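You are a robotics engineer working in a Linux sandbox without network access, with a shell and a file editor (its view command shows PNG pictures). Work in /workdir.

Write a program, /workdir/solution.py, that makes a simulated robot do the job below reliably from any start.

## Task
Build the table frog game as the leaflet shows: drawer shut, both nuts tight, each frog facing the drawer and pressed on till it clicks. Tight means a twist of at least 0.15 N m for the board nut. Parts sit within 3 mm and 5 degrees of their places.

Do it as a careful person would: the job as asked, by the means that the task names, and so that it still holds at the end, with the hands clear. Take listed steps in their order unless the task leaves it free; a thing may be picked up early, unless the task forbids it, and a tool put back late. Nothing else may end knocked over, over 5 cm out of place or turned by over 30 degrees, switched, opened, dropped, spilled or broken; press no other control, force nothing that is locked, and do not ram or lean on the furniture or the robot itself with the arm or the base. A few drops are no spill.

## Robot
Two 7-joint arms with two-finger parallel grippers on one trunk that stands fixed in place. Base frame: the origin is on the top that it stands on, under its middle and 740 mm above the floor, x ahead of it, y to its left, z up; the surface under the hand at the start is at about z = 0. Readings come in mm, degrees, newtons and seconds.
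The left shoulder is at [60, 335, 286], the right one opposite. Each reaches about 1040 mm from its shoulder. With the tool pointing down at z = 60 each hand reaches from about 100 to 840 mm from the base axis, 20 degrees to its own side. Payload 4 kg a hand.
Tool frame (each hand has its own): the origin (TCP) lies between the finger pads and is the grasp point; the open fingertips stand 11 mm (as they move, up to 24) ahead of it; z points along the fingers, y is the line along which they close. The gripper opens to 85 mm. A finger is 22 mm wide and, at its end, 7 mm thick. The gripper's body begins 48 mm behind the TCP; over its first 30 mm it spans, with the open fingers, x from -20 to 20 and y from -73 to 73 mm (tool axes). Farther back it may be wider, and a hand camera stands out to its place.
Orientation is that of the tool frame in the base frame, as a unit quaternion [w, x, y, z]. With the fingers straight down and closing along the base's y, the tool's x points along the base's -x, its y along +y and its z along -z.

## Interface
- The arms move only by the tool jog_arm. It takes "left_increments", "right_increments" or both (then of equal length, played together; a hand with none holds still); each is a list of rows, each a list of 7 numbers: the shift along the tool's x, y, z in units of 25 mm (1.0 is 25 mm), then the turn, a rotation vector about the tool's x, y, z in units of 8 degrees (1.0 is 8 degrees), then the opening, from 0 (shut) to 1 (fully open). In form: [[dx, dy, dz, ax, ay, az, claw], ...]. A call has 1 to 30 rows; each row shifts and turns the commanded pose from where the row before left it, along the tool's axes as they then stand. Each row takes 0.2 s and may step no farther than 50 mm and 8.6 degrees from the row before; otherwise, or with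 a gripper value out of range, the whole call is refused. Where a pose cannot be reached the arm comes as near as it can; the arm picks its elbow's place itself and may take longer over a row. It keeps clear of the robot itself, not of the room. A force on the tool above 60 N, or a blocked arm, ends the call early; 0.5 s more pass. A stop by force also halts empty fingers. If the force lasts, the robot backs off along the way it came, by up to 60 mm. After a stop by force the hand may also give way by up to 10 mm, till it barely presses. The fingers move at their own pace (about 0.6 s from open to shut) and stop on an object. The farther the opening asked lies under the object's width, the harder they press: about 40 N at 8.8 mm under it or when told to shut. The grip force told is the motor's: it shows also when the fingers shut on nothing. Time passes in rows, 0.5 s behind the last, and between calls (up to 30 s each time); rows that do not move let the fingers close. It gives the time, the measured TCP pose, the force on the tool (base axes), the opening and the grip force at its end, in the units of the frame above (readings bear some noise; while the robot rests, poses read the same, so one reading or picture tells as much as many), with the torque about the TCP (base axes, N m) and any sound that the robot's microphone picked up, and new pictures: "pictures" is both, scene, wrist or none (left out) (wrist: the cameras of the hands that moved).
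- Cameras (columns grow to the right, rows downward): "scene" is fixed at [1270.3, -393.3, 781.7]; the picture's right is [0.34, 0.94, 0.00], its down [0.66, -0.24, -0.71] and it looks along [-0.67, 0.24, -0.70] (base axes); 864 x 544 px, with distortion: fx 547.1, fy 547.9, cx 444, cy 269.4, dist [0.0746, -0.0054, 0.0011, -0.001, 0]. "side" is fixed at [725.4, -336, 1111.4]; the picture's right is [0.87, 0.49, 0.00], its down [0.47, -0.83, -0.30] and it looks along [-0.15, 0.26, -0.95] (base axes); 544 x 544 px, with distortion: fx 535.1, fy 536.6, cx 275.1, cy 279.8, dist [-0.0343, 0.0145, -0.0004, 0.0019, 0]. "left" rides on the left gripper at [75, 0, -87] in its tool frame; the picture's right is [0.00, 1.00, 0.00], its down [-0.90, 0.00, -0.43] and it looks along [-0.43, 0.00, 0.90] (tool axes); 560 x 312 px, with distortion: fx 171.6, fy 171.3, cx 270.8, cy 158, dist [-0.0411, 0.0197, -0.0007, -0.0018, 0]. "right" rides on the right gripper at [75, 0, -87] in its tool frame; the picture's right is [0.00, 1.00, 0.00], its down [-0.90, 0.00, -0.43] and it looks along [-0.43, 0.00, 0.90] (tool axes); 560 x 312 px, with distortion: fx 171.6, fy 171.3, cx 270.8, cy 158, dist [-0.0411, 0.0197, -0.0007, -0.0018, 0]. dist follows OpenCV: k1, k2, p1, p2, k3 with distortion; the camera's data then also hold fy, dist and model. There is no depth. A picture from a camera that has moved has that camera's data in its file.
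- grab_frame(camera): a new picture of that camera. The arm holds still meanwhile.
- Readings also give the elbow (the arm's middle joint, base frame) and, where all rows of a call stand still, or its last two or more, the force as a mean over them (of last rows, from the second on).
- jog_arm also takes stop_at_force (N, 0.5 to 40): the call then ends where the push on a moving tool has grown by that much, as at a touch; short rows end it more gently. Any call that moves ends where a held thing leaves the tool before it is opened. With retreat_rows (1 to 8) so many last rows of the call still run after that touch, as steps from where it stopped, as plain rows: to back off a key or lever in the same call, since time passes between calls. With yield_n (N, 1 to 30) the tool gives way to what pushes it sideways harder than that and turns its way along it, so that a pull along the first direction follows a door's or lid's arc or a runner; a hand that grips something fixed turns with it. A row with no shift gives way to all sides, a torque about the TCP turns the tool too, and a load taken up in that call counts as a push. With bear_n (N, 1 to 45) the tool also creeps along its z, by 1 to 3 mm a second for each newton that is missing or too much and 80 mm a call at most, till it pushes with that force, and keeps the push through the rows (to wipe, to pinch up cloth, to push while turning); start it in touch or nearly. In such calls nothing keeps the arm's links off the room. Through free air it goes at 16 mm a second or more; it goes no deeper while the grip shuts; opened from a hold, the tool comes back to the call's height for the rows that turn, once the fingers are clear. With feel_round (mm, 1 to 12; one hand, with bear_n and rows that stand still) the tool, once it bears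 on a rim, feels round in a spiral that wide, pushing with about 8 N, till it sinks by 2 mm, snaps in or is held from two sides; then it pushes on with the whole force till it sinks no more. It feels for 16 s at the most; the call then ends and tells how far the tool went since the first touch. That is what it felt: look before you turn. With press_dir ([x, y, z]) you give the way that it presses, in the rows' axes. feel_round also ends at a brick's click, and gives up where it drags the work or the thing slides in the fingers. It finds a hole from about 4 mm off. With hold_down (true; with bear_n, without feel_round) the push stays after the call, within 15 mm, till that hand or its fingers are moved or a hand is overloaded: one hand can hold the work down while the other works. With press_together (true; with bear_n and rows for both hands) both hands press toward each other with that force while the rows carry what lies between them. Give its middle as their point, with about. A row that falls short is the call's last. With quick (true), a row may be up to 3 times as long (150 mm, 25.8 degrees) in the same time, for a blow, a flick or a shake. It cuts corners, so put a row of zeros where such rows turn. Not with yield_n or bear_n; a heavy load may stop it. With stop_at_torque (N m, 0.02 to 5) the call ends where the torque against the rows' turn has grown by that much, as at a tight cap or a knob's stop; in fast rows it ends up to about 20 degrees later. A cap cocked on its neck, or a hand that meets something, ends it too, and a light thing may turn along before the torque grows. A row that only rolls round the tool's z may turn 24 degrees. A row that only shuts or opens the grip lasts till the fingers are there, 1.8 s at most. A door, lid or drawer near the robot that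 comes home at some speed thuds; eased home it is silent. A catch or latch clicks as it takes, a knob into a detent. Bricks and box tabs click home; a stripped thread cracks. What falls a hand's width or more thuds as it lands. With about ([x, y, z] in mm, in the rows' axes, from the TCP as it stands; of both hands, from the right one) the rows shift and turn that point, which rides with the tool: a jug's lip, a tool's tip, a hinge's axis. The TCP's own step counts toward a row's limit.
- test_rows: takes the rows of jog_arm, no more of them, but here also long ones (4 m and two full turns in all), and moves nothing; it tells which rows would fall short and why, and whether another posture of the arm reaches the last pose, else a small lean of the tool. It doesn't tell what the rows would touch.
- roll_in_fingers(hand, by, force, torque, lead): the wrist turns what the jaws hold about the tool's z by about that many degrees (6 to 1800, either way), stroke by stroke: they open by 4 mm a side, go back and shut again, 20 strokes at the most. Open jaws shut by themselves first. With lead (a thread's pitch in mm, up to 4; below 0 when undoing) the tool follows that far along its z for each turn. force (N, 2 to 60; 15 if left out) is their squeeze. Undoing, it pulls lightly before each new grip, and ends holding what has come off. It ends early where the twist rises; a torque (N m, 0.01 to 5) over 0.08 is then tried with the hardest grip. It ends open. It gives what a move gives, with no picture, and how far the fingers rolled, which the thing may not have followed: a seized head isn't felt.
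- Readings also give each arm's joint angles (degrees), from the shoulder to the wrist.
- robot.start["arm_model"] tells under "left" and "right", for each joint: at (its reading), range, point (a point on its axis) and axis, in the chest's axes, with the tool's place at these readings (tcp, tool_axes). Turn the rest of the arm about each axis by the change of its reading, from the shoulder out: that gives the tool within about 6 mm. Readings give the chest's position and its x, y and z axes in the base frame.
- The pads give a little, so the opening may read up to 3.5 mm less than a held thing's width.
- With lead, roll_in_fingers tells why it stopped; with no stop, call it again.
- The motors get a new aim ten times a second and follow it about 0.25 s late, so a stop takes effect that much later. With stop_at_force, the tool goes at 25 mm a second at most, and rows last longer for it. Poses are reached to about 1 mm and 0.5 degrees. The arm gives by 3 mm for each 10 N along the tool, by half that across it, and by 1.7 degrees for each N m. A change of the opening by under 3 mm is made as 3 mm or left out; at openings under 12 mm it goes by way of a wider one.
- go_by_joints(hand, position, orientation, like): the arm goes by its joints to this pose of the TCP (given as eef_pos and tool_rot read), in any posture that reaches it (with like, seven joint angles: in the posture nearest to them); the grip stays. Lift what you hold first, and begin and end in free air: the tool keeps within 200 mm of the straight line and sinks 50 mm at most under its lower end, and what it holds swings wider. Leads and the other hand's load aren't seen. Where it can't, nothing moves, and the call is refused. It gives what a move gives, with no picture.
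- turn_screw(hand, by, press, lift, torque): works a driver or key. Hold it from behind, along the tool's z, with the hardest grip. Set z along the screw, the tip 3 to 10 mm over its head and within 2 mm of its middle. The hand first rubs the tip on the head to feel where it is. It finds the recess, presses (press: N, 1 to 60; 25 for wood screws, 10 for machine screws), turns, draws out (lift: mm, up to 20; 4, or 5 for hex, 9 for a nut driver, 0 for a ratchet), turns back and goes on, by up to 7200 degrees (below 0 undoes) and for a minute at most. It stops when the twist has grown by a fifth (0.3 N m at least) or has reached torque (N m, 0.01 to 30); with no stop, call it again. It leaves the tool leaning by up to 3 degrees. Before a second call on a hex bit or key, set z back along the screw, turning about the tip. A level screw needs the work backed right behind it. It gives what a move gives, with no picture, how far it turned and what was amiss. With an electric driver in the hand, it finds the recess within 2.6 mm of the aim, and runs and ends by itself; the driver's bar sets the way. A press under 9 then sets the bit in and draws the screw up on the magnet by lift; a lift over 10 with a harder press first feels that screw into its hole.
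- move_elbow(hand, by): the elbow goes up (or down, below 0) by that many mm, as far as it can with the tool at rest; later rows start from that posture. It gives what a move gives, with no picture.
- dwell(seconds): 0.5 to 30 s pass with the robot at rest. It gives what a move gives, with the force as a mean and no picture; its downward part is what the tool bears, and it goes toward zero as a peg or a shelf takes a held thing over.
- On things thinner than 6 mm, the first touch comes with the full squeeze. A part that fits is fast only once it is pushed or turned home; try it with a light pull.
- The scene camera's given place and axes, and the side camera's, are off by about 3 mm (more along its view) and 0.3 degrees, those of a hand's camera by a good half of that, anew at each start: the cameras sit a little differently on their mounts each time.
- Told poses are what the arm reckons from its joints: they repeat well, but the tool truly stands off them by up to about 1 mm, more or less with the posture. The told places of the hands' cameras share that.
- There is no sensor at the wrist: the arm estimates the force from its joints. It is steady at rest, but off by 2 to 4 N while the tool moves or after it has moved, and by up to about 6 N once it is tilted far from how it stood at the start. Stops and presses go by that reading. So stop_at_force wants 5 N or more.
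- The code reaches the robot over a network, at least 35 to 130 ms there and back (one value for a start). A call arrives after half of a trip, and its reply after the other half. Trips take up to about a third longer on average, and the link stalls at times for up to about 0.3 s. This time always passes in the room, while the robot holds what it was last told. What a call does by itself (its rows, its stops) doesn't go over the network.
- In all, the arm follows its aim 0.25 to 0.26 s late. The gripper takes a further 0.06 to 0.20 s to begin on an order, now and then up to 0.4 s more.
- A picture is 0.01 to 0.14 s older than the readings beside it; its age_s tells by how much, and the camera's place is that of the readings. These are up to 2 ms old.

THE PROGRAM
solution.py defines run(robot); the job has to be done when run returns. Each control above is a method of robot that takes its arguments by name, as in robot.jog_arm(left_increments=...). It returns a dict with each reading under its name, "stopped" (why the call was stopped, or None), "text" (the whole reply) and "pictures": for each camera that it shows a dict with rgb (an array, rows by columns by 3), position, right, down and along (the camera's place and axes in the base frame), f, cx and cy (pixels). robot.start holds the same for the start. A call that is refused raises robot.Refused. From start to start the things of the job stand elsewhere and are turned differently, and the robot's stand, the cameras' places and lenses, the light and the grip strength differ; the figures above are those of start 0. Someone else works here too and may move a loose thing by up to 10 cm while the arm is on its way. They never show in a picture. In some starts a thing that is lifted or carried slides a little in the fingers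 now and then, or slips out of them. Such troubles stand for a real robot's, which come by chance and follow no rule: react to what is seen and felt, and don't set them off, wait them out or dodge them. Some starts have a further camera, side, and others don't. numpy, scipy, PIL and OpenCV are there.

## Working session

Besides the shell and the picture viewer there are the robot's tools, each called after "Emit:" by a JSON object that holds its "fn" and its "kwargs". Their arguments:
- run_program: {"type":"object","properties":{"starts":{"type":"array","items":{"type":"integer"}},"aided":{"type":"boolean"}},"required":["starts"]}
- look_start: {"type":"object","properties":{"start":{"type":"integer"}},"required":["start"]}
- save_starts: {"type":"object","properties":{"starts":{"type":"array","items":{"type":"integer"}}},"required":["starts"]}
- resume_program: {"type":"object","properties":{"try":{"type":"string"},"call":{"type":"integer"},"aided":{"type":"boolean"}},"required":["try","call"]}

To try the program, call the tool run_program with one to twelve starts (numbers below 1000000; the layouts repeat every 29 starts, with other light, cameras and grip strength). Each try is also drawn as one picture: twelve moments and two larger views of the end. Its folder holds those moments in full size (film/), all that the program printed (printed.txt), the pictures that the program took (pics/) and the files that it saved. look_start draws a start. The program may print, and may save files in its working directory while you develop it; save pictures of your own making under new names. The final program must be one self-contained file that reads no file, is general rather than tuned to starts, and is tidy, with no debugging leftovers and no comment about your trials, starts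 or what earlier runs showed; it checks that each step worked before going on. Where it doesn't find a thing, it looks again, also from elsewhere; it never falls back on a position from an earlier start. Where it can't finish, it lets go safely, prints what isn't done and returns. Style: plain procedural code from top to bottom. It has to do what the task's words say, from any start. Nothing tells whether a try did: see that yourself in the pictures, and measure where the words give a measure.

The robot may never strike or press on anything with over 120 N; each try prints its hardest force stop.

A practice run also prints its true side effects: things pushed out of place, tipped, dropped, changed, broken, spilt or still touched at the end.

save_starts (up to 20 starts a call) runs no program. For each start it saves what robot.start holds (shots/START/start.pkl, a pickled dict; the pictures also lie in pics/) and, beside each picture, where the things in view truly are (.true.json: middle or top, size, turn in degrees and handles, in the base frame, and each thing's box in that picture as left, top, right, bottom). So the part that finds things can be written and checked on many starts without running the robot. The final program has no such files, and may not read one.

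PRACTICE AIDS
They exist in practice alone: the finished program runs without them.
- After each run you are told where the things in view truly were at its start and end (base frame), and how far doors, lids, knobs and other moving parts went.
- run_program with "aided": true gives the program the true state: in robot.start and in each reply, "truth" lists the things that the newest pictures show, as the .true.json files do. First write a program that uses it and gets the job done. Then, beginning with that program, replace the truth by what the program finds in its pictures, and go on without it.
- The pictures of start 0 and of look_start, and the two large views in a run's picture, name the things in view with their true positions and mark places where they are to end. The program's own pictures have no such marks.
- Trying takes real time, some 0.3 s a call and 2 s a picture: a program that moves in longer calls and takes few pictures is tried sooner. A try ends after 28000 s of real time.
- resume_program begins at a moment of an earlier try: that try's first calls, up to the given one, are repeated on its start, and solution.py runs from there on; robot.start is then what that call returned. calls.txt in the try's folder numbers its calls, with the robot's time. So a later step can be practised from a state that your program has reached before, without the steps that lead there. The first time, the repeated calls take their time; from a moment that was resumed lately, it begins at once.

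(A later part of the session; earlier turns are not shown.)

```bash
cd /workdir && cat dev/c_parts.py dev/d_edges.py
```

```text
# ---------------------------------------------------------------- the parts
# Each has its origin in the middle of its foot, x along its width and its front toward -y.

SIDES = (-1, 1)


def grips(point, width, closing, leans, gape=16.0, roll=0.0, cost=0.0, final=True):
    """Grips with the pads' ends round a point, closing along the part's y turned by closing degrees."""
    return [{"pose": shift(*point) @ turn("z", closing) @ turn("y", roll) @ turn("z", half) @ DOWN @ turn("y", lean)
             @ shift(0, 0, 9 - fingertip(width)), "width": width, "gape": min(85, width + gape), "final": final,
             "slant": np.eye(4), "tipped": np.eye(4), "cost": cost + 0.1 * abs(lean) + 0.004 * lean ** 2}
            for half in (0, 180) for lean in leans]


def turned(T, ways):
    return [{**grip, "pose": T @ grip["pose"]} for grip in ways]


def part(outline, blocks, skin, cell, rolls=(0,), ends=(0,), **more):
    """A part's edges, solids and coloured surface; cell is the grain with which it is searched for.

    It has the same shape when it is rolled about its x, or turned about its z, by any of these angles."""
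    skin = np.concatenate(skin)
    middle, colours = (skin[:, :3].min(0) + skin[:, :3].max(0)) / 2, skin[:, 3].astype(int)
    return {"outline": np.concatenate(outline), "blocks": blocks, "skin": skin, "cell": cell, "middle": middle,
            "colour": np.bincount(colours, np.where(colours == BROWN, 1e-3, 1)).argmax(), "palette": EVIDENCE[np.unique(colours)].max(0),
            "flips": [shift(*middle) @ turn("z", end) @ turn("x", roll) @ shift(*-middle) for end in ends for roll in rolls],
            "rests": [np.eye(4)], "symmetry": 360, "round": False, **more}


def cabinet_model():
    outline = [line((-95, -75, 62), (95, -75, 62)), line((-81, -63, 62), (81, -63, 62)), loop(-95, 95, 51, 75, 80),
               line((-81, -75, 52), (81, -75, 52)), line((-81, -63, 52), (81, -63, 52)), line((-95, -75, 12), (95, -75, 12)),
               loop(-90.6, 90.6, 58.5, 67.5, 80), loop(-95, 95, -75, 75, 0, 8), uprights(-95, 95, -75, 75, 0, 62)]
    blocks = [block(-95, 95, -75, -63, 52, 62), block(-95, 95, 51, 75, 0, 80), block(-95, 95, -75, 75, 0, 12)]
    for s in SIDES:
        outline += [line((95 * s, -75, 62), (95 * s, 51, 62)), line((81 * s, -63, 62), (81 * s, 51, 62)),
                    line((81 * s, -75, 12), (81 * s, -75, 52)), line((81 * s, -75, 12), (81 * s, 51, 12), pitch=8),
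                    line((88 * s, -42, 63), (88 * s, -42, 75), 3, 3), line((95 * s, 51, 62), (95 * s, 51, 80))]
        blocks += [block(81 * s, 95 * s, -75, 75, 0, 62), block(85.5 * s, 90.5 * s, -44.5, -39.5, 62, 76)]
    skin = [coat(GREEN, blocks, 4.5), coat(BROWN, [block(-78, 78, -72, 48, 12.1, 12.1)], 3)]
    return part(outline, blocks, skin, 8, grips=grips((0, 63, 60), 24, 0, (0, -15, 15, -30, 30)))


def drawer_model():
    outline = [cage(-88, 88, -58, -50, 0, 38), line((-80, 76, 36), (80, 76, 36)), line((-80, 76, 0), (80, 76, 0), pitch=8),
               loop(-73.4, 73.4, -35.3, 69.3, 36), line((0, -76, 19), (0, -66, 19), 8.7, 3)]
    blocks = [block(-88, 88, -58, -50, 0, 38), block(-80, 80, -50, -35.3, 0, 36), block(-80, 80, 69.3, 76, 0, 36),
              block(-80, 80, -50, 76, 0, 5), block(-8, 8, -76, -58, 11, 27)]
    leans = (0, -20, 20, -35, 35, -50, 50)
    held = []
    for s in SIDES:
        outline += [line((80 * s, -50, 36), (80 * s, 76, 36)), line((80 * s, 76, 0), (80 * s, 76, 36)),
                    line((80 * s, -50, 0), (80 * s, 76, 0), pitch=8)]
        outline += [loop(a * s, b * s, c, d, 34, 3) for a, b in ((18.5, 22.6), (29.5, 33.5)) for c, d in ((-35.3, -29.3), (63.3, 69.3))]
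        blocks += [block(73.4 * s, 80 * s, -50, 76, 0, 36)]
        held += grips((26 * s, -43.65, 26), 28.7, 0, leans, 8) + grips((26 * s, 69.65, 23), 12.7, 0, leans, cost=2, final=False)
        held += [grip for y in (0, 30) for grip in grips((76.7 * s, y, 23), 6.6, 90, leans, 20, cost=2 + y / 10, final=False)]
    return part(outline, blocks, [coat(RED, blocks[:1], 3), coat(WOOD, blocks[1:], 4)], 7, grips=held)


def board_model():
    outline = [cage(-95, 95, -62.5, 62.5, 0, 8), ring(0, -27.5, 8, 17), ring(0, -27.5, 8, 12.5)]
    outline += [line((x, 32.5, 9), (x, 32.5, 14), 3, 2) for x in (-60, 0, 60)]
    blocks = [block(-95, 95, -62.5, 62.5, 0, 8)] + [block(x - 2.5, x + 2.5, 30, 35, 8, 15) for x in (-60, 0, 60)]
    held = grips((0, -27.5, 23), 52, 90, (0, -15, 15, -30, 30, -42, 42))
    for s in SIDES:
        outline += [ring(88 * s, -29.5, 8, 3.5, 12), ring(52 * s, -23.5, 8, 15), ring(52 * s, -23.5, 8, 10.5),
                    loop(18 * s, 26 * s, -39.5, -32.3, 37), loop(18 * s, 26 * s, -22.7, -15.5, 37),
                    uprights(18 * s, 26 * s, -39.5, -15.5, 8, 37)]
        blocks += [block(18 * s, 26 * s, -39.5, -15.5, 8, 37)]
        held += grips((22 * s, -27.5, 23), 24, 0, (0, -15, 15, -30, 30), cost=20, final=False)
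    skin = [coat(WHITE, blocks[:1], 3.5), coat(BLUE, blocks[4:], 3)]
    skin += [coat_round(BROWN, egg(x, y, 8.1, r, r, 0.05), 2, True) for x, y, r in ((0, -27.5, 17), (52, -23.5, 15), (-52, -23.5, 15))]
    return part(outline, blocks, skin, 6, grips=held)


def holder_model():
    rails = [(y + s * half, y + s * (half + 6)) for y, half in ((-50, 3.5), (0, 3.5), (50, 4.7)) for s in SIDES]
    blocks = [block(-60, 60, -70, 70, 0, 10)] + [block(-60, 60, *rail, 10, 22) for rail in rails]
    return part([cage(-60, 60, -70, 70, 0, 10)] + [loop(-60, 60, *rail, 22, 6) for rail in rails], blocks, [coat(BROWN, blocks, 3.5)], 6)


def plate(half, thick, height):
    """The outline of an upright plate; its short edges, which tell most when it is held, have many points."""
    ends = [line((half * s, -1.4, z), (half * s, 1.4, z), pitch=0.25) for s in SIDES for z in (0, height)]
    return [cage(-half, half, -thick / 2, thick / 2, 0, height, 3)] + ends


def divider_model():
    """Beside the backboard the hand comes down at a slant, and rights itself partly before it shuts."""
    held = [{**grip, "slant": inv(grip["pose"]) @ shift(0, 0, 26) @ turn("x", roll) @ shift(0, 0, -23) @ grip["pose"]}
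            for grip in grips((0, 0, 23.5), 6, 0, (0,), 10, cost=20) + grips((0, 0, 26), 6, 0, (-15, 15), 10, cost=24) for roll in (-14, 14)]
    held += grips((0, 0, 23), 6, 0, (0,), 12) + grips((0, 0, 26), 6, 0, (-15, 15, -25, 25), 12, cost=4)
    rests = [np.eye(4)]
    for s in SIDES:
        rests += [shift(0, 0, 3) @ turn("x", 90 * s) @ shift(0, 0, -15.5)]
        held += grips((24 * s, 0, 23), 6, 0, (0,), 12, cost=60)
        held += [grip for roll in (25, 55, 90, 125) for grip in grips((42 * s, 0, 24 - roll / 11), 6, 0, (0,), 12, roll * s, 10, False)]
        for x in (-38, -19, 0, 19, 38):  # by its edges, when it lies on a face
            held += turned(inv(rests[-1]), grips((x, 0, 9.7), 31, 0, (0,), 12, 0, 10, False) + grips((x, 0, 13.6), 31, 0, (-25, 25), 12, 0, 15, False))
    blocks = [block(-51.5, 51.5, -3, 3, 0, 31)]
    return part(plate(51.5, 6, 31), blocks, [coat(BRASS, blocks, 2)], 4, (0, 180), (0, 180), symmetry=180, rests=rests, grips=held)


def backboard_model():
    """It is held off its middle, so that the hand's camera sees down along one end."""
    blocks = [block(-90, 90, -4, 4, 0, 128)]
    held = [grip for s in SIDES for grip in grips((30 * s, 0, 105), 8, 0, (0, -15, 15, -30, 30))
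            if apply(grip["pose"], (75, 0, -87))[0] * s > 96]
    rests = [np.eye(4)]
    for s in SIDES:
        rests += [shift(0, 0, 4) @ turn("x", 90 * s) @ shift(0, 0, -64)]
        for x, z, roll in [(x, 64 + 50 * s, 90 - 90 * s) for x in (-70, -35, 0, 35, 70)] + [(76 * s, z, 90 * s) for z in (20, 64, 108)]:
            held += grips((x, 0, z), 8, 0, (0, -30, 30), 16, roll, 10, False)
    skin = coat(BLUE, blocks, 3)
    x, y, z = skin[:, :3].T
    for colour, spot in ((RED, np.abs(z - 108) < 16), (GREEN, np.abs(z - 36) < 10), (BRASS, np.hypot(x / 2 - 20, z - 77) < 8)):
        skin[spot & (y < -3) & (np.abs(x) < 82), 3] = colour
    return part(plate(90, 8, 128), blocks, [skin], 7, (0, 180), (0, 180), rests=rests, grips=held)


def spun(degrees):
    """A turn of the wheel about its axle."""
    return shift(0, 0, 12.7) @ turn("x", degrees) @ shift(0, 0, -12.7)


def wheel_model():
    """The wheel lies on two of its four blades."""
    blades = [shift(0, 0, 12.7) @ turn("x", angle) for angle in (45, 135)]
    outline = [moved_outline(T, cage(-16.5, 16.5, -16, 16, -2, 2, 3)) for T in blades]
    outline += [line((17 * s, 0, 12.7), (28 * s, 0, 12.7), 3, 2) for s in SIDES]
    outline += [moved_outline(shift(0, 0, 12.7) @ turn("y", 90 * s), ring(0, 0, 29, 3, 10, (-1, 0))) for s in SIDES]
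    blocks = [b for T in blades for b in placed(T, [block(-16.5, 16.5, -16, 16, -2, 2)])] + [block(-29, 29, -2.5, 2.5, 10.2, 15.2)]
    held = grips((0, 0, 11.5), 25.4, 0, (0,)) + grips((0, 0, 15), 58, 90, (-15, 15, -30, 30), cost=8)
    held += grips((0, 0, 15.5), 25.4, 0, (-20, 20, -35, 35, -50, 50), final=False)
    held += grips((0, 0, 16), 58, 90, (-45, 45), cost=8, final=False)
    return part(outline, blocks, [coat(RED, blocks[:2], 1.2)], 2, (0, 90, 180, 270), (0, 180), symmetry=180, grips=held)


def nut_model():
    """A disc on a narrower collar."""
    outline = [ring(0, 0, z, 12.8, 24, facing) for z, facing in ((13, (0, 1)), (4, (1, 0)), (4, (0, -1)))]
    outline += [ring(0, 0, 13, 3, 12, (0, 1)), ring(0, 0, 0, 3, 12, (0, -1)), ring(0, 0, 0, 7, 20, (0, -1)),
                ring(0, 0, 13, 12.8, 12, (1, 0)), line((0, 0, 5), (0, 0, 12), 12.8, 2)]
    disc = egg(0, 0, 8.5, 12.8, 12.8, 4.5)
    held = []
    for closing in range(0, 180, 30):
        held += grips((0, 0, 11), 25.5, closing, (0,)) + grips((0, 0, 2.5), 25.5, closing, (0,), roll=180, final=False)
        for z, lean in ((14, 20), (15, 35), (16, 50), (10, 70), (9, 110), (2, 135), (1, 160)):
            held += grips((0, 0, z), 25.5, closing, (-lean, lean), cost=-0.003 * lean ** 2 * (lean > 50), final=False)
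    return part(outline, [block(-9, 9, -9, 9, 4, 9, 4)], [coat_round(BRASS, shape, 0.9, True) for shape in (disc, egg(0, 0, 2, 7, 7, 2))],
                2, symmetry=10, eggs=[disc], rests=[np.eye(4), shift(0, 0, 13) @ turn("x", 180)], grips=held)


def frog_model(radius):
    """On its round foot: the tongue, the body and both jaws, then haunches, eyes, pupils and forelegs."""
    eggs = [egg(0, -11, 26.1, 12.2, 8.1, 6.6), egg(0, 4.1, 12.5, 18, 18.4, 16.1), egg(0, -11.8, 19, 16.2, 14.6, 4.6),
            egg(0, -6.1, 33.7, 16.4, 15.9, 5.5, -35.3)]
    for s in SIDES:
        eggs += [egg(16.2 * s, 6, 7.1, 4.6, 11.5, 8.2), egg(9.7 * s, -3.4, 38.8, 4.5, 4.5, 4.5),
                 egg(10.9 * s, -7.4, 41.1, 2, 2, 2), egg(10.8 * s, -12, 7.8, 3.7, 3.7, 8.9)]
    scale = radius / 23
    eggs = [egg(0, 0, 6, radius, radius, 6)] + [egg(0, 0, 12, scale, scale, scale) @ e for e in eggs]
    outline = [ring(0, 0, z, radius, 32, facing) for z, facing in ((0, (1, 0)), (0, (0, -1)), (12, (1, 0)), (12, (0, 1)))]
    outline += [line((0, 0, 1), (0, 0, 11), radius, 2), ring(0, 0, 0, 3.2, 10, (0, -1))]
    side = 0.55 * radius
    blocks = [block(-side, side, -side, side, 0.45 * radius, 0.45 * radius, 0.45 * radius),
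              block(-9 * scale, 9 * scale, -17 * scale, 12 * scale, 12, 12 + 35 * scale, 9 * scale)]
    skin = [coat_round(RED if i == 1 else BRASS, e, 1.3 * scale, i == 0) for i, e in enumerate(eggs)]
    held = [grip for closing in (90, 75, 105) for grip in grips((0, 0, 11.5), 2 * radius, closing, (0,), 9, cost=abs(closing - 90) / 3)]
    held += grips((0, 0, 14), 2 * radius, 90, (-15, 15, -28, 28), 9, cost=5)
    held = [{**grip, "cost": grip["cost"] + 15 * (grip["pose"][1, 0] > 0)} for grip in held]  # its turn shows best from the front
    rests = [np.eye(4)]
    lying = [(side * s, tilt, up) for side, tilt, up in ((52, 91, 0), (145, 97, 0), (127, 117.6, 3.3), (105, 102.3, 0)) for s in SIDES]
    for side, tilt, up in [(0, 85, 0), (180, 93, 0)] + lying:  # the side that is up, the tilt, the rim's height
        height = radius * np.sin(np.radians(tilt)) + max(0, 0.21 * (tilt - 90)) + up * scale
        rests += [shift(0, 0, height) @ turn("x", tilt) @ turn("z", side)]
        edge = turn("z", 90 - side) @ shift(-radius)  # it is stood up by its foot, and let go while it still leans on this edge
        for out, z, roll, lean in ((3, 9.5, 68, 30), (3, 9, 78, 26), (3, 8, 102, 0), (3, 8, 124, 0), (4, 6, 145, 0)):
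            held += [{**grip, "tipped": edge @ turn("y", -lean) @ inv(edge)}
                     for grip in grips(apply(edge, (radius + out, 0, z)), 2 * radius, 90 - side, (0,), 18, roll, final=False)]
    presses = grips((0, 0, 23), 36 * scale, 90, (0, -12, 12), 16)
    return part(outline, blocks, skin, 2.7 * scale, eggs=eggs, round=True, rests=rests, grips=held, presses=presses)


def leaflet_model():
    """A card that leans back over its foot; its print is a grid of pictures."""
    sheet = shift(0, -96, 2) @ turn("x", -30)
    pictures = [(x, 0, z) for x in (-154, -51, 51, 154) for z in (129, 219)] + [(-103, 0, 49), (103, 0, 49)]
    paper = [(x, 0, z) for x in (-198, -103, 0, 103, 198) for z in (85, 129, 174, 219, 260)] + [(x, 0, 49) for x in (-180, -35, 35, 180)]
    return part([moved_outline(sheet @ turn("x", 90), loop(-210, 210, 0, 304, 0, 8))],
                placed(sheet, [block(-210, 210, 0, 2, 0, 304)]) + [block(-210, 210, -96, 97, 0, 3)],
                [painted(PRINT, apply(sheet, pictures * 2)), painted(PAPER, apply(sheet, paper))], 12)


KINDS = {"cabinet": cabinet_model(), "drawer": drawer_model(), "board": board_model(), "holder": holder_model(),
         "divider": divider_model(), "backboard": backboard_model(), "wheel": wheel_model(), "nut": nut_model(),
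         "big frog": frog_model(23), "small frog": frog_model(16), "leaflet": leaflet_model()}


# ---------------------------------------------------------------- pictures and outlines

def project(view, points):
    """Pixels and depths of points given in the base frame."""
    p = (points - view["pose"][:3, 3]) @ view["pose"][:3, :3]
    depth = p[..., 2]
    x, y = p[..., 0] / np.maximum(depth, 1), p[..., 1] / np.maximum(depth, 1)
    k1, k2, p1, p2, k3 = view["dist"]
    r2 = np.minimum(x * x + y * y, 6.0)
    k = 1 + r2 * (k1 + r2 * (k2 + r2 * k3))
    u = x * k + 2 * p1 * x * y + p2 * (r2 + 2 * x * x)
    v = y * k + p1 * (r2 + 2 * y * y) + 2 * p2 * x * y
    K = view["K"]
    return np.stack([K[0, 0] * u + K[0, 2], K[1, 1] * v + K[1, 2]], -1), depth


def in_picture(view, pixels, depth, border=2):
    rows, columns = view["rgb"].shape[:2]
    return ((depth > 20) & (pixels[..., 0] > border) & (pixels[..., 0] < columns - 1 - border)
            & (pixels[..., 1] > border) & (pixels[..., 1] < rows - 1 - border))


def sample(image, pixels):
    grid = np.reshape(pixels, (pixels.shape[0], -1, 2)).astype(np.float32)
    values = cv2.remap(image, grid, None, cv2.INTER_LINEAR, borderMode=cv2.BORDER_REPLICATE)
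    return values.reshape(pixels.shape[:-1] + image.shape[2:])


def sight(eye, points, blocks, grow=-0.3):
    """How much of the way from the eye to each point is free of the blocks: 1 for all of it."""
    free = np.ones(len(points))
    if not len(blocks) or not len(points):
        return free
    frames, half, radius = map(np.array, zip(*blocks))
    half = half + radius[:, None] + grow
    centres, rays = frames[:, :3, 3] - eye, points - eye
    along = np.clip(rays @ centres.T / np.sum(rays ** 2, 1)[:, None], 0, 1)
    apart = np.sum(centres ** 2, 1) - 2 * along * (rays @ centres.T) + along ** 2 * np.sum(rays ** 2, 1)[:, None]
    p, b = np.nonzero(apart < np.sum(half ** 2, 1))
    start = np.einsum("bi,bij->bj", -centres, frames[:, :3, :3])[b]
    way = np.einsum("pi,pij->pj", rays[p], frames[b, :3, :3]) + 1e-7
    first, second = (-half[b] - start) / way, (half[b] - start) / way
    enter, leave = np.minimum(first, second).max(1), np.maximum(first, second).min(1)
    np.minimum.at(free, p, np.where((enter < leave) & (leave > 0), enter, 1))
    return free


def hidden(eye, points, blocks, grow=-0.3):
    """Which of the points lie behind one of the blocks, seen from the eye."""
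    return sight(eye, points, blocks, grow) < 1


def rim(egg, eye):
    """Outline rows round an ellipsoid (the unit ball's image under a 4 x 4 map) as the eye sees it."""
    eye = apply(inv(egg), eye)
    u = unit(np.cross(eye, [0.3, 0.5, 0.81]))
    circle = ring(0, 0, 0, 1, int(8 + np.linalg.norm(egg[:3, :3])))[:, :6].reshape(-1, 2, 3)[..., :2] @ [u, np.cross(unit(eye), u)]
    points = apply(egg, eye / (eye @ eye) + circle[:, 0] * np.sqrt(max(0, 1 - 1 / (eye @ eye))))
    return np.column_stack([points, unit(circle[:, 1] @ egg[:3, :3].T), np.zeros((len(points), 4))])


def behind_eggs(eye, points, eggs):
    covered = np.zeros(len(points), bool)
    for back in map(inv, eggs):
        start, way = apply(back, eye), (points - eye) @ back[:3, :3].T
        nearest = np.minimum(-(way @ start) / np.sum(way ** 2, 1), 1)
        covered |= np.linalg.norm(start + nearest[:, None] * way, axis=1) < 0.98
    return covered


def visible_outline(view, part, T, screens=()):
    """The outline's points that the view shows, with their directions, in the part's own frame."""
    eye = apply(inv(T), view["pose"][:3, 3])
    rows = np.concatenate([part["outline"]] + [rim(egg, eye) for egg in part.get("eggs", [])[1:]])
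    points, along, facing, radius = np.split(rows, [3, 6, 9], 1)
    points = points + radius * unit(np.cross(along, points - eye))
    seen = (np.sum(facing * (eye - points), 1) >= 0) & in_picture(view, *project(view, apply(T, points)), 4)
    seen[seen] = ~(behind_eggs(eye, points[seen], part["eggs"]) if "eggs" in part else hidden(eye, points[seen], part["blocks"]))
    seen[seen] = ~hidden(view["pose"][:3, 3], apply(T, points[seen]), view["screens"] + list(screens), 1.5)
    return points[seen], along[seen]


def find_edges(view, points, along, reach):
    """For outline points: the picture's normal, the nearby edge's pixel and that edge's contrast."""
    pixels = project(view, points)[0]
    tangent = unit(project(view, points + along)[0] - pixels)
    normal = tangent[:, ::-1] * [1, -1]
    steps = np.arange(-reach - 1, reach + 1.01, 0.5)
    grid = (pixels[:, None, None] + steps[:, None, None] * normal[:, None, None]
            + np.array([-1.2, 0, 1.2])[:, None] * tangent[:, None, None])
    profile = sample(view["soft"], grid).mean(2)
    slope = np.linalg.norm(profile[:, 2:] - profile[:, :-2], axis=2)
    before, middle, after = slope[:, :-2], slope[:, 1:-1], slope[:, 2:]
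    contrast = middle / (profile[:, 2:-2].max(2) + 40)
    peaks = (middle >= before) & (middle > after)
    score = peaks * np.sqrt(np.minimum(contrast, 0.3)) * np.exp(-(steps[2:-2] / reach) ** 2 * 0.7)
    pick = np.arange(len(points)), score.argmax(1)
    bow = np.maximum(2 * middle - before - after, 1e-6)
    offset = steps[2:-2][pick[1]] + 0.25 * np.clip((after - before) / bow, -1, 1)[pick]
    return normal, pixels + offset[:, None] * normal, (contrast * peaks)[pick]


def fit_outline(shots, spreads, reaches=(8, 5, 3, 2, 1.5)):
    """Fits numbers, each expected to be 0 give or take its spread, so that outlines lie on edges.

    A shot is (view, part, place, screens); place(numbers) is the part's pose. Returns the numbers and the
    share of the visible outline that lies on an edge; it is low too if the edges that run one way are missing."""
    spreads = np.array(spreads, float)
    x = np.zeros(len(spreads))
    share = 0.0
    for i, reach in enumerate(np.repeat(reaches, 2)):
        if i % 2 == 0:
            outlines = [visible_outline(view, part, place(x), screens) for view, part, place, screens in shots]
        rows, misses, weights, ways = [], [], [], []
        for (view, _, place, _), (points, along) in zip(shots, outlines):
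            if len(points) < 4:
                continue
            T = place(x)
            normal, target, contrast = find_edges(view, apply(T, points), along @ T[:3, :3].T, reach)
            pixels = project(view, apply(T, points))[0]
            moved = [project(view, apply(place(x + 0.05 * e), points))[0] for e in np.eye(len(x))]
            rows.append(np.sum((np.array(moved) - pixels) * normal, 2).T / 0.05)
            misses.append(np.sum((target - pixels) * normal, 1))
            weights.append(np.clip((contrast - 0.03) / 0.07, 0, 1))
            ways.append(np.abs(along).argmax(1))
        if sum(map(len, misses)) < 12:
            return x, 0.0
        J, miss, weight, way = map(np.concatenate, (rows, misses, weights, ways))
        step = np.zeros(len(x))
        for width in (0.6 * reach, 0.4 * reach, 0.3 * reach, 0.3 * reach):
            w = weight / (1 + ((miss - J @ step) / width) ** 2) ** 2 / max(width, 0.5) ** 2 * 0.2
            step = np.linalg.solve(J.T @ (J * w[:, None]) + np.diag(spreads ** -2), J.T @ (w * miss) - x / spreads ** 2)
        x = x + step
        found = (np.abs(miss - J @ step) < 0.8) & (weight > 0.3)
        share = min([found.mean()] + [found[way == i].mean() + 0.2 for i in (0, 1) if np.sum(way == i) >= 8])
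    return x, share
```

```bash
cd /workdir && cat dev/e_space.py dev/f_move.py
```

```text
# ---------------------------------------------------------------- where things are, and the room between them

POST = [block(0, 0, 0, 0, -50, 25, 52), block(-102, 90, -27, 27, 66, 118), rod((8, 0, 100), (-160, 0, 736), 20),
        block(-2000, -250, -2000, 2000, -100, 300)]  # the robot's post, and the room behind it, where no camera looks
TABLE = block(-2000, 2000, -2000, 2000, -100, 0)
UNSEEN = block(150, 2000, -2000, 2000, -100, 275)  # anything may stand in here until the table has been looked over


def tool(hand):
    w, x, y, z = S["now"][hand + "_tool_rot"]
    T = shift(*(S["bias"][hand] + S["now"][hand + "_eef_pos"]))
    T[:3, :3] = Rotation.from_quat([x, y, z, w]).as_matrix()
    return T


def joints(hand):
    return np.array(S["now"][hand + "_joint angles"], float)


def opening_of(hand):
    return float(np.clip(S["now"][hand + "_gripper_width"], 0, 85))


def other(hand):
    return HANDS[hand == "left"]


def kind_of(name):
    return KINDS[S["things"][name]["kind"]]


def pose_of(name):
    """A thing's or a hand's pose in the base frame. A thing's own pose is kept relative to what bears it."""
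    if name is None:
        return np.eye(4)
    if name in HANDS:
        return tool(name)
    return pose_of(S["things"][name]["on"]) @ S["things"][name]["pose"]


def is_found(name):
    return pose_of(name)[2, 3] > -1000


def put(name, T, on=None):
    S["things"][name].update(on=on, pose=inv(pose_of(on)) @ T)


def rides(name, bearer):
    return name == bearer or (name in S["things"] and rides(S["things"][name]["on"], bearer))


def held_by(hand):
    return next((name for name, thing in S["things"].items() if thing["on"] == hand), None)


def solids_of(name):
    return placed(pose_of(name), kind_of(name)["blocks"])


def blocks_on(bearer):
    """The solids of a thing and of all that it bears, or of what a hand holds, in the bearer's frame."""
    return placed(inv(pose_of(bearer)), [b for name in S["things"] if rides(name, bearer) for b in solids_of(name)])


def thing_blocks(*without):
    return [b for name in S["things"] if not any(rides(name, w) for w in without) for b in solids_of(name)]


def column(hand):
    x, y, z = S["arm"][hand]["points"][1]
    return rod((x, y, 0), (x, y, z), 56)


def arm_blocks(hand, q):
    points, _, T = forward(hand, q)
    return [rod(points[0, 1], points[0, 3], 58), rod(points[0, 3], points[0, 5], 52)] + placed(T[0], hand_blocks(85))


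def parking_spot(hand, x=300, y=450, z=430):
    side = 1 if hand == "left" else -1
    return flat(x, y * side, 180 + 30 * side, z) @ DOWN


def parked_blocks(hand):
    """What of the robot is in a hand's way once the other arm is parked: the post and that arm."""
    return POST + [column(other(hand))] + S["parked"][other(hand)]


def robot_blocks(hand):
    """What of the robot is in a hand's way: the post and the other arm."""
    return POST + [column(other(hand))] + arm_blocks(other(hand), joints(other(hand)))


def clearance(poses, moving, still, horizon=40.0):
    """For each pose of the moving solids, how far they keep from the still ones at least (up to the horizon)."""
    poses = np.reshape(poses, (-1, 4, 4))
    room = np.full(len(poses), horizon)
    if not (len(moving) and len(still) and len(poses)):
        return room
    (frames, half, radius), (still_frames, still_half, still_radius) = ([*map(np.array, zip(*b))] for b in (moving, still))
    frames = poses[:, None] @ frames
    offset = (frames[:, :, :3, 3] @ still_frames[:, :3, :3].transpose(1, 0, 2).reshape(3, -1)).reshape(len(poses), len(half), -1, 3)
    offset -= (still_frames[:, None, :3, 3] @ still_frames[:, :3, :3])[:, 0]
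    outside = np.maximum(np.abs(offset) - still_half, 0)
    span = (np.linalg.norm(half, axis=1) + radius)[:, None] + still_radius + horizon
    i, a, b = np.nonzero(np.einsum("...i,...i", outside, outside) < span ** 2)
    # The gap of two boxes is at least their gap along any axis: try their faces, their edges and the nearest way.
    R = still_frames[b, :3, :3].transpose(0, 2, 1) @ frames[i, a, :3, :3]
    centre, half, still_half = offset[i, a, b], half[a], still_half[b]
    point = centre
    for _ in range(3):
        local = np.einsum("pi,pij->pj", np.clip(point, -still_half, still_half) - centre, R)
        point = centre + np.einsum("pij,pj->pi", R, np.clip(local, -half, half))
    edges = R.transpose(0, 2, 1)
    axes = unit(np.concatenate([np.broadcast_to(np.eye(3), R.shape), edges, *(np.cross(e, edges) for e in np.eye(3)),
                                (point - np.clip(point, -still_half, still_half))[:, None]], 1))
    gaps = np.abs(axes @ centre[..., None]) - np.abs(axes) @ still_half[..., None] - np.abs(axes @ R) @ half[..., None]
    gaps = np.where(np.abs(axes).sum(2) > 0.9, gaps[..., 0], -1e3)
    np.minimum.at(room, i, gaps.max(1) - radius[a] - still_radius[b])
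    return room


def arm_clearance(hand, Q, still):
    """How far the upper arm and the forearm keep from the solids, and the hand from its own upper arm."""
    points, axes, T = forward(hand, Q)
    room = np.full(len(T), np.inf)
    for joint, radius, solids in ((1, 62, still), (3, 58, still + [column(hand)])):
        frames = np.tile(np.eye(4), (len(T), 1, 1))
        z = unit(points[:, joint + 2] - points[:, joint])
        x = unit(np.cross(axes[:, joint], z))
        frames[:, :3] = np.stack([x, np.cross(z, x), z, points[:, joint]], 2)
        length = np.linalg.norm(points[0, joint + 2] - points[0, joint])
        room = np.minimum(room, clearance(frames, [rod((0, 0, 0), (0, 0, length), radius)], solids))
        if joint == 1:
            own = clearance(inv(frames) @ T, hand_blocks(85)[10:], [rod((0, 0, 0), (0, 0, length), radius)])
            room = np.minimum(room, own)
    return room


def off_known_table(spots, inset=0):
    """How far spots are from lying so far inside the part of the table that is known: among the things and the arms' feet."""
    return np.array([max(0, inset - cv2.pointPolygonTest(S["table"], spot.tolist(), True)) for spot in spots])


def posture_cost(hand, Q):
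    """Low for an elbow that stands high, a wrist that isn't turned over and joints far from their limits."""
    elbow = forward(hand, Q)[0][:, 3]
    return (np.maximum(0, 25 - joint_room(hand, Q)) + 0.06 * (700 - elbow[:, 2]) + 0.06 * np.abs(Q[:, [2, 4]]).sum(1)
            + 0.3 * np.maximum(0, -Q[:, 5])
            + 0.05 * np.maximum(0, np.abs(elbow[:, 1]) - 450) + 0.02 * np.abs(Q - joints(hand)).max(1))


def postures_for(hand, paths, still):
    """For each path (a few tool poses), the best posture at its last pose from which the arm can follow it all.

    Returns the postures and their costs, which are infinite where there is none."""
    paths = np.array(paths)
    best, cost = np.zeros((len(paths), 7)), np.full(len(paths), np.inf)
    index, Q = postures(hand, paths[:, 0])
    worst = np.zeros(len(index))
    for step in range(paths.shape[1]):
        if len(index):
            Q, arrived = follow(hand, Q, paths[index, step], 5 if step else 0)
            room = arm_clearance(hand, Q, still)
            worst = np.maximum(worst, posture_cost(hand, Q) + 0.5 * np.maximum(0, 25 - room))
            keep = arrived & (joint_room(hand, Q) > 3) & (room > 2)
            index, Q, worst = index[keep], Q[keep], worst[keep]
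    for i in np.argsort(-worst):
        best[index[i]], cost[index[i]] = Q[i], worst[i]
    return best, cost


def route(hand, goal):
    """Postures that lead the arm, and what it holds, clear of everything to the goal posture; or None.

    A tree of free ways grows from either end, upward first and then at random, until the two meet; the longer that
    takes, the less is asked of a way."""
    still = thing_blocks(hand) + robot_blocks(hand) + [S["ground"]]
    moving = hand_blocks(opening_of(hand)) + blocks_on(hand)
    roots = np.array([joints(hand), goal])
    ends = forward(hand, roots)[2]
    heavy = held_by(hand) and kind_of(held_by(hand))["cell"] > 5.5

    def strays(T):
        """How far the tool tilts, and goes backward, upward and, with a load, away from the table."""
        outside = off_known_table(T[:, :2, 3]) if held_by(hand) else np.zeros(len(T))
        return np.column_stack([T[:, 2, 2], -T[:, 0, 3], T[:, 2, 3], outside])

    def room(Q):
        T = forward(hand, Q)[2]
        free = np.array([clearance(T, moving, still + [column(hand)]), arm_clearance(hand, Q, still) + 10])
        return np.where(np.all(strays(T) < bounds, 1) & (joint_room(hand, Q) > 1), free, -100)

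    def free_share(a, b):
        for pitch in (8, 1.5):
            Q = np.linspace(a, b, int(np.abs(b - a).max() / pitch) + 2)
            away = np.linalg.norm(forward(hand, Q)[2][:, None, :3, 3] - ends[:, :3, 3], axis=2)
            free = np.all(room(Q) > np.minimum((margins[:, None] + 0.15 * away).min(2), margin), 0)
            if not free.all():
                return (free.argmin() - 1) / (len(Q) - 1)
        return 1

    def nearest(tree, q):
        return sorted(tree, key=lambda path: np.linalg.norm((path[-1] - q) * [1, 1, 0.7, 0.8, 0.4, 0.4, 0.2]))

    bounds = np.maximum(strays(ends).max(0) + [0.25 if heavy else 0.6, 40, 40, 40], [-1, -120, 600, 60])
    margins = np.minimum(room(roots) - 3, 25)
    if margins[1, 1] < 0 or clearance(ends[1], moving, robot_blocks(hand)[:len(POST) + 3])[0] < 0:
        return None
    trees = [[[root]] for root in roots]
    for i in range(900):
        mine, theirs, margin = trees[i % 2], trees[1 - i % 2], max(10, 25 - i / 20)
        bounds += np.array([0.0005, 0, 0, 0.5]) * (i > 150)
        q = mine[-1 if i < 8 else RANDOM.integers(len(mine))][-1]
        if i < 8 or RANDOM.random() < 0.5:
            step = np.array([0, 0, 0, 90.0 * (i > 1)]) if i < 8 else RANDOM.normal([0, 0, 0, 50], [90, 90, 40, 70])
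            T = forward(hand, q)[2][0]
            target = follow(hand, q, shift(*step[[0, 1, 3]]) @ T @ turn("z", step[2]), 6)[0][0]
        else:
            target = q + RANDOM.random() * (theirs[RANDOM.integers(len(theirs))][-1] - q) + RANDOM.normal(0, 18, 7)
        path = nearest(mine, target)[0]
        share = free_share(path[-1], target)
        if share < 1:
            target = path[-1] + 0.8 * share * (target - path[-1])
            if share <= 0 or free_share(path[-1], target) < 1:
                continue
        mine.append(path + [target])
        for rest in nearest(theirs, target)[:4 if i < 8 else 1]:
            if free_share(target, rest[-1]) == 1:
                path, way = (mine[-1] + rest[::-1])[::-1 if i % 2 else 1], []
                while len(path) > 1:
                    path = path[next(j for j in range(len(path) - 1, 0, -1) if j == 1 or free_share(path[0], path[j]) == 1):]
                    way.append(path[0])
                return way
    return None


# ---------------------------------------------------------------- moving

class Trouble(Exception):
    """A step didn't go as it should; it is tried anew."""


class NoWay(Trouble):
    """An arm doesn't get to where it is to go."""


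class Stuck(Exception):
    """The job can't go on."""


def call(control, **arguments):
    """Makes a call that moves the robot, keeps its readings and tells why it stopped, if it did."""
    try:
        S["now"] = getattr(S["robot"], control)(**arguments)
    except S["robot"].Refused as refusal:
        return f"refused: {refusal}"
    S["clicks"] += any(word in str(S["now"].get("heard")) for word in ("snap", "click"))
    for hand in HANDS:
        name = held_by(hand)
        if name and (opening_of(hand) < 0.3 * S["things"][name]["grip"]["width"] or f"{hand} hand): the held thing left" in str(S["now"]["stopped"])):
            put(name, pose_of(name))
            S["things"][name]["dropped"] = True
            S["lost"] |= {name} | {n for n in ("cabinet", "holder") if gap(pose_of(n), pose_of(name))[0] < 190}
            raise Trouble(f"the {name} slipped out of the fingers")
    return S["now"]["stopped"]


def play(hand, poses, **limits):
    """Leads the tool through the poses, a row for each."""
    steps = [inv(a) @ b for a, b in zip([tool(hand), *poses], poses)]
    rows = [[*step[:3, 3] / 25, *rotvec(step) / 8, S["claw"][hand] / 85] for step in steps]
    return call("jog_arm", **{hand + "_increments": np.array(rows).tolist()}, **limits)


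def glide(hand, *targets, pace=20.0, **limits):
    """Leads the tool along straight lines through the targets, by at most pace (mm) a row."""
    poses = [tool(hand)]
    for target in targets:
        start = poses[-1]
        far, angle = gap(start, target)
        count = int(max(far / pace, angle / 5)) + 1
        poses += [blend(start, target, (i + 1) / count) for i in range(count)]
    for first in range(1, len(poses), 30):
        stopped = play(hand, poses[first:first + 30], **limits)
        if stopped:
            return stopped
    return None


def set_claw(hand, opening):
    S["claw"][hand] = float(np.clip(opening, 0, 85))
    play(hand, [tool(hand)])


def bear(hand, way, force, rows=2, move=np.eye(4), **limits):
    """Lets the tool creep along a way (base frame) until it pushes with this force, and keep it through a move."""
    poses = [blend(tool(hand), move @ tool(hand), (i + 1) / rows) for i in range(rows)]
    return play(hand, poses, bear_n=force, press_dir=(way @ tool(hand)[:3, :3]).tolist(), **limits)


def move_joints(hand, T, **posture):
    x, y, z, w = Rotation.from_matrix(T[:3, :3]).as_quat()
    return call("go_by_joints", hand=hand, position=T[:3, 3].tolist(), orientation=[w, x, y, z], **posture)


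def swing(hand, goal, depth=0):
    """Goes by the joints, in pieces whose tool path stays near a straight line; tells whether the posture was kept."""
    start = joints(hand)
    T = forward(hand, np.linspace(start, goal, 13))[2]
    straight = np.linspace(T[0, :3, 3], T[-1, :3, 3], 13)
    bowed = np.linalg.norm(T[:, :3, 3] - straight, axis=1).max() > 140 or T[:, 2, 3].min() < T[[0, -1], 2, 3].min() - 30
    stopped = "refused" if bowed and depth < 3 else move_joints(hand, T[-1], like=goal.tolist())
    if stopped and stopped.startswith("refused"):
        if depth < 4:
            return swing(hand, (start + goal) / 2, depth + 1) and swing(hand, goal, depth + 1)
        stopped = glide(hand, *T[4::4], stop_at_force=12)
    if stopped and "held thing left" not in stopped:
        raise Trouble(stopped)
    return not stopped and np.abs(joints(hand) - goal).max() < 6


def back_out(hand, least):
    """Draws a hand that has less room than this along the straight line on which it gets clear best."""
    still = thing_blocks(hand) + robot_blocks(hand) + [TABLE]
    moving = hand_blocks(opening_of(hand)) + blocks_on(hand)
    if clearance(tool(hand), moving, still)[0] < least:
        ways = np.concatenate([sign * T[:3, :3].T for T in (tool(hand), pose_of("cabinet")) for sign in SIDES])
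        poses = np.array([shift(*far * way) @ tool(hand) for way in ways for far in range(0, 131, 10)])
        Q, arrived = follow(hand, np.tile(joints(hand), (len(poses), 1)), poses, 8)
        rooms = np.where(arrived & (joint_room(hand, Q) > 0), clearance(poses, moving, still), -50).reshape(len(ways), -1)
        gains = rooms + 10 * np.minimum.accumulate(np.minimum(rooms - rooms[:, :1], 0), 1) - np.arange(rooms.shape[1])
        DBG('  back out', rooms[0, 0], np.unravel_index(gains.argmax(), gains.shape), gains.max())
        glide(hand, poses[gains.argmax()], pace=5, stop_at_force=12)


def travel(hand, goal):
    """Brings the arm into the goal posture, clear of everything; where it takes another posture, it plans anew."""
    way = [goal]
    for _ in range(4):
        points, _, poses = forward(hand, [joints(hand), goal])
        at_pose = np.all(np.less(gap(*poses), (4, 2)))
        if at_pose and np.linalg.norm(points[0] - points[1], axis=1).max() < 40 and np.abs(joints(hand) - goal).max() < 45:
            return
        back_out(hand, 4 if way else 20)
        way = route(hand, goal)
        DBG('  no way', joints(hand), goal) if way is None else None
        for posture in way or []:
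            if not swing(hand, posture):
                DBG('  off the way', joints(hand), goal)
                break
    if np.any(np.greater(gap(*forward(hand, [joints(hand), goal])[2]), (4, 2))):
        raise NoWay(f"no free way for the {hand} arm")


def reach(hand, poses, more=()):
    """The best posture for each of these tool poses and its cost, which is infinite where the hand has no room."""
    still = thing_blocks(*HANDS) + parked_blocks(hand) + [S["ground"], *more]
    room = clearance(poses, hand_blocks(opening_of(hand)) + blocks_on(hand), still + [column(hand)])
    Q, cost = postures_for(hand, np.array(poses)[:, None], still)
    return Q, cost + np.where(room > 20, 0, np.inf)


def go_to(hand, poses, more=()):
    """Goes to the first of the tool poses that has room and can be reached; tells whether there was one."""
    Q, cost = reach(hand, poses, more)
    choices = [i for i in np.argsort(cost + 3 * np.arange(len(poses)))[:2] if np.isfinite(cost[i])]
    for i in choices[:-1]:
        with suppress(NoWay):
            travel(hand, Q[i])
            return True
    if choices:
        travel(hand, Q[choices[-1]])
    return bool(choices)


def park(hand, insist=True):
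    """Takes an arm out of the other's way; a load stays over the table. An arm that has been watching goes first."""
    watcher, S["watcher"] = S["watcher"], None
    if watcher == other(hand):
        park(watcher, False)
    places = [(x, 290, z) for z in (240, 330, 430) for x in (300, 400)] if held_by(hand) else [(), (300, 450, 480), (350,)]
    spots = [parking_spot(hand, *place) for place in places]
    try:
        if min(gap(tool(hand), spot)[0] for spot in spots) > 30:
            go_to(hand, spots)
    except NoWay:
        if not insist:
            raise
        with suppress(NoWay):
            park(other(hand), False)
        if tool(hand)[2, 3] > 400 and not held_by(hand):
            move_joints(hand, spots[0])
        park(hand, False)
```

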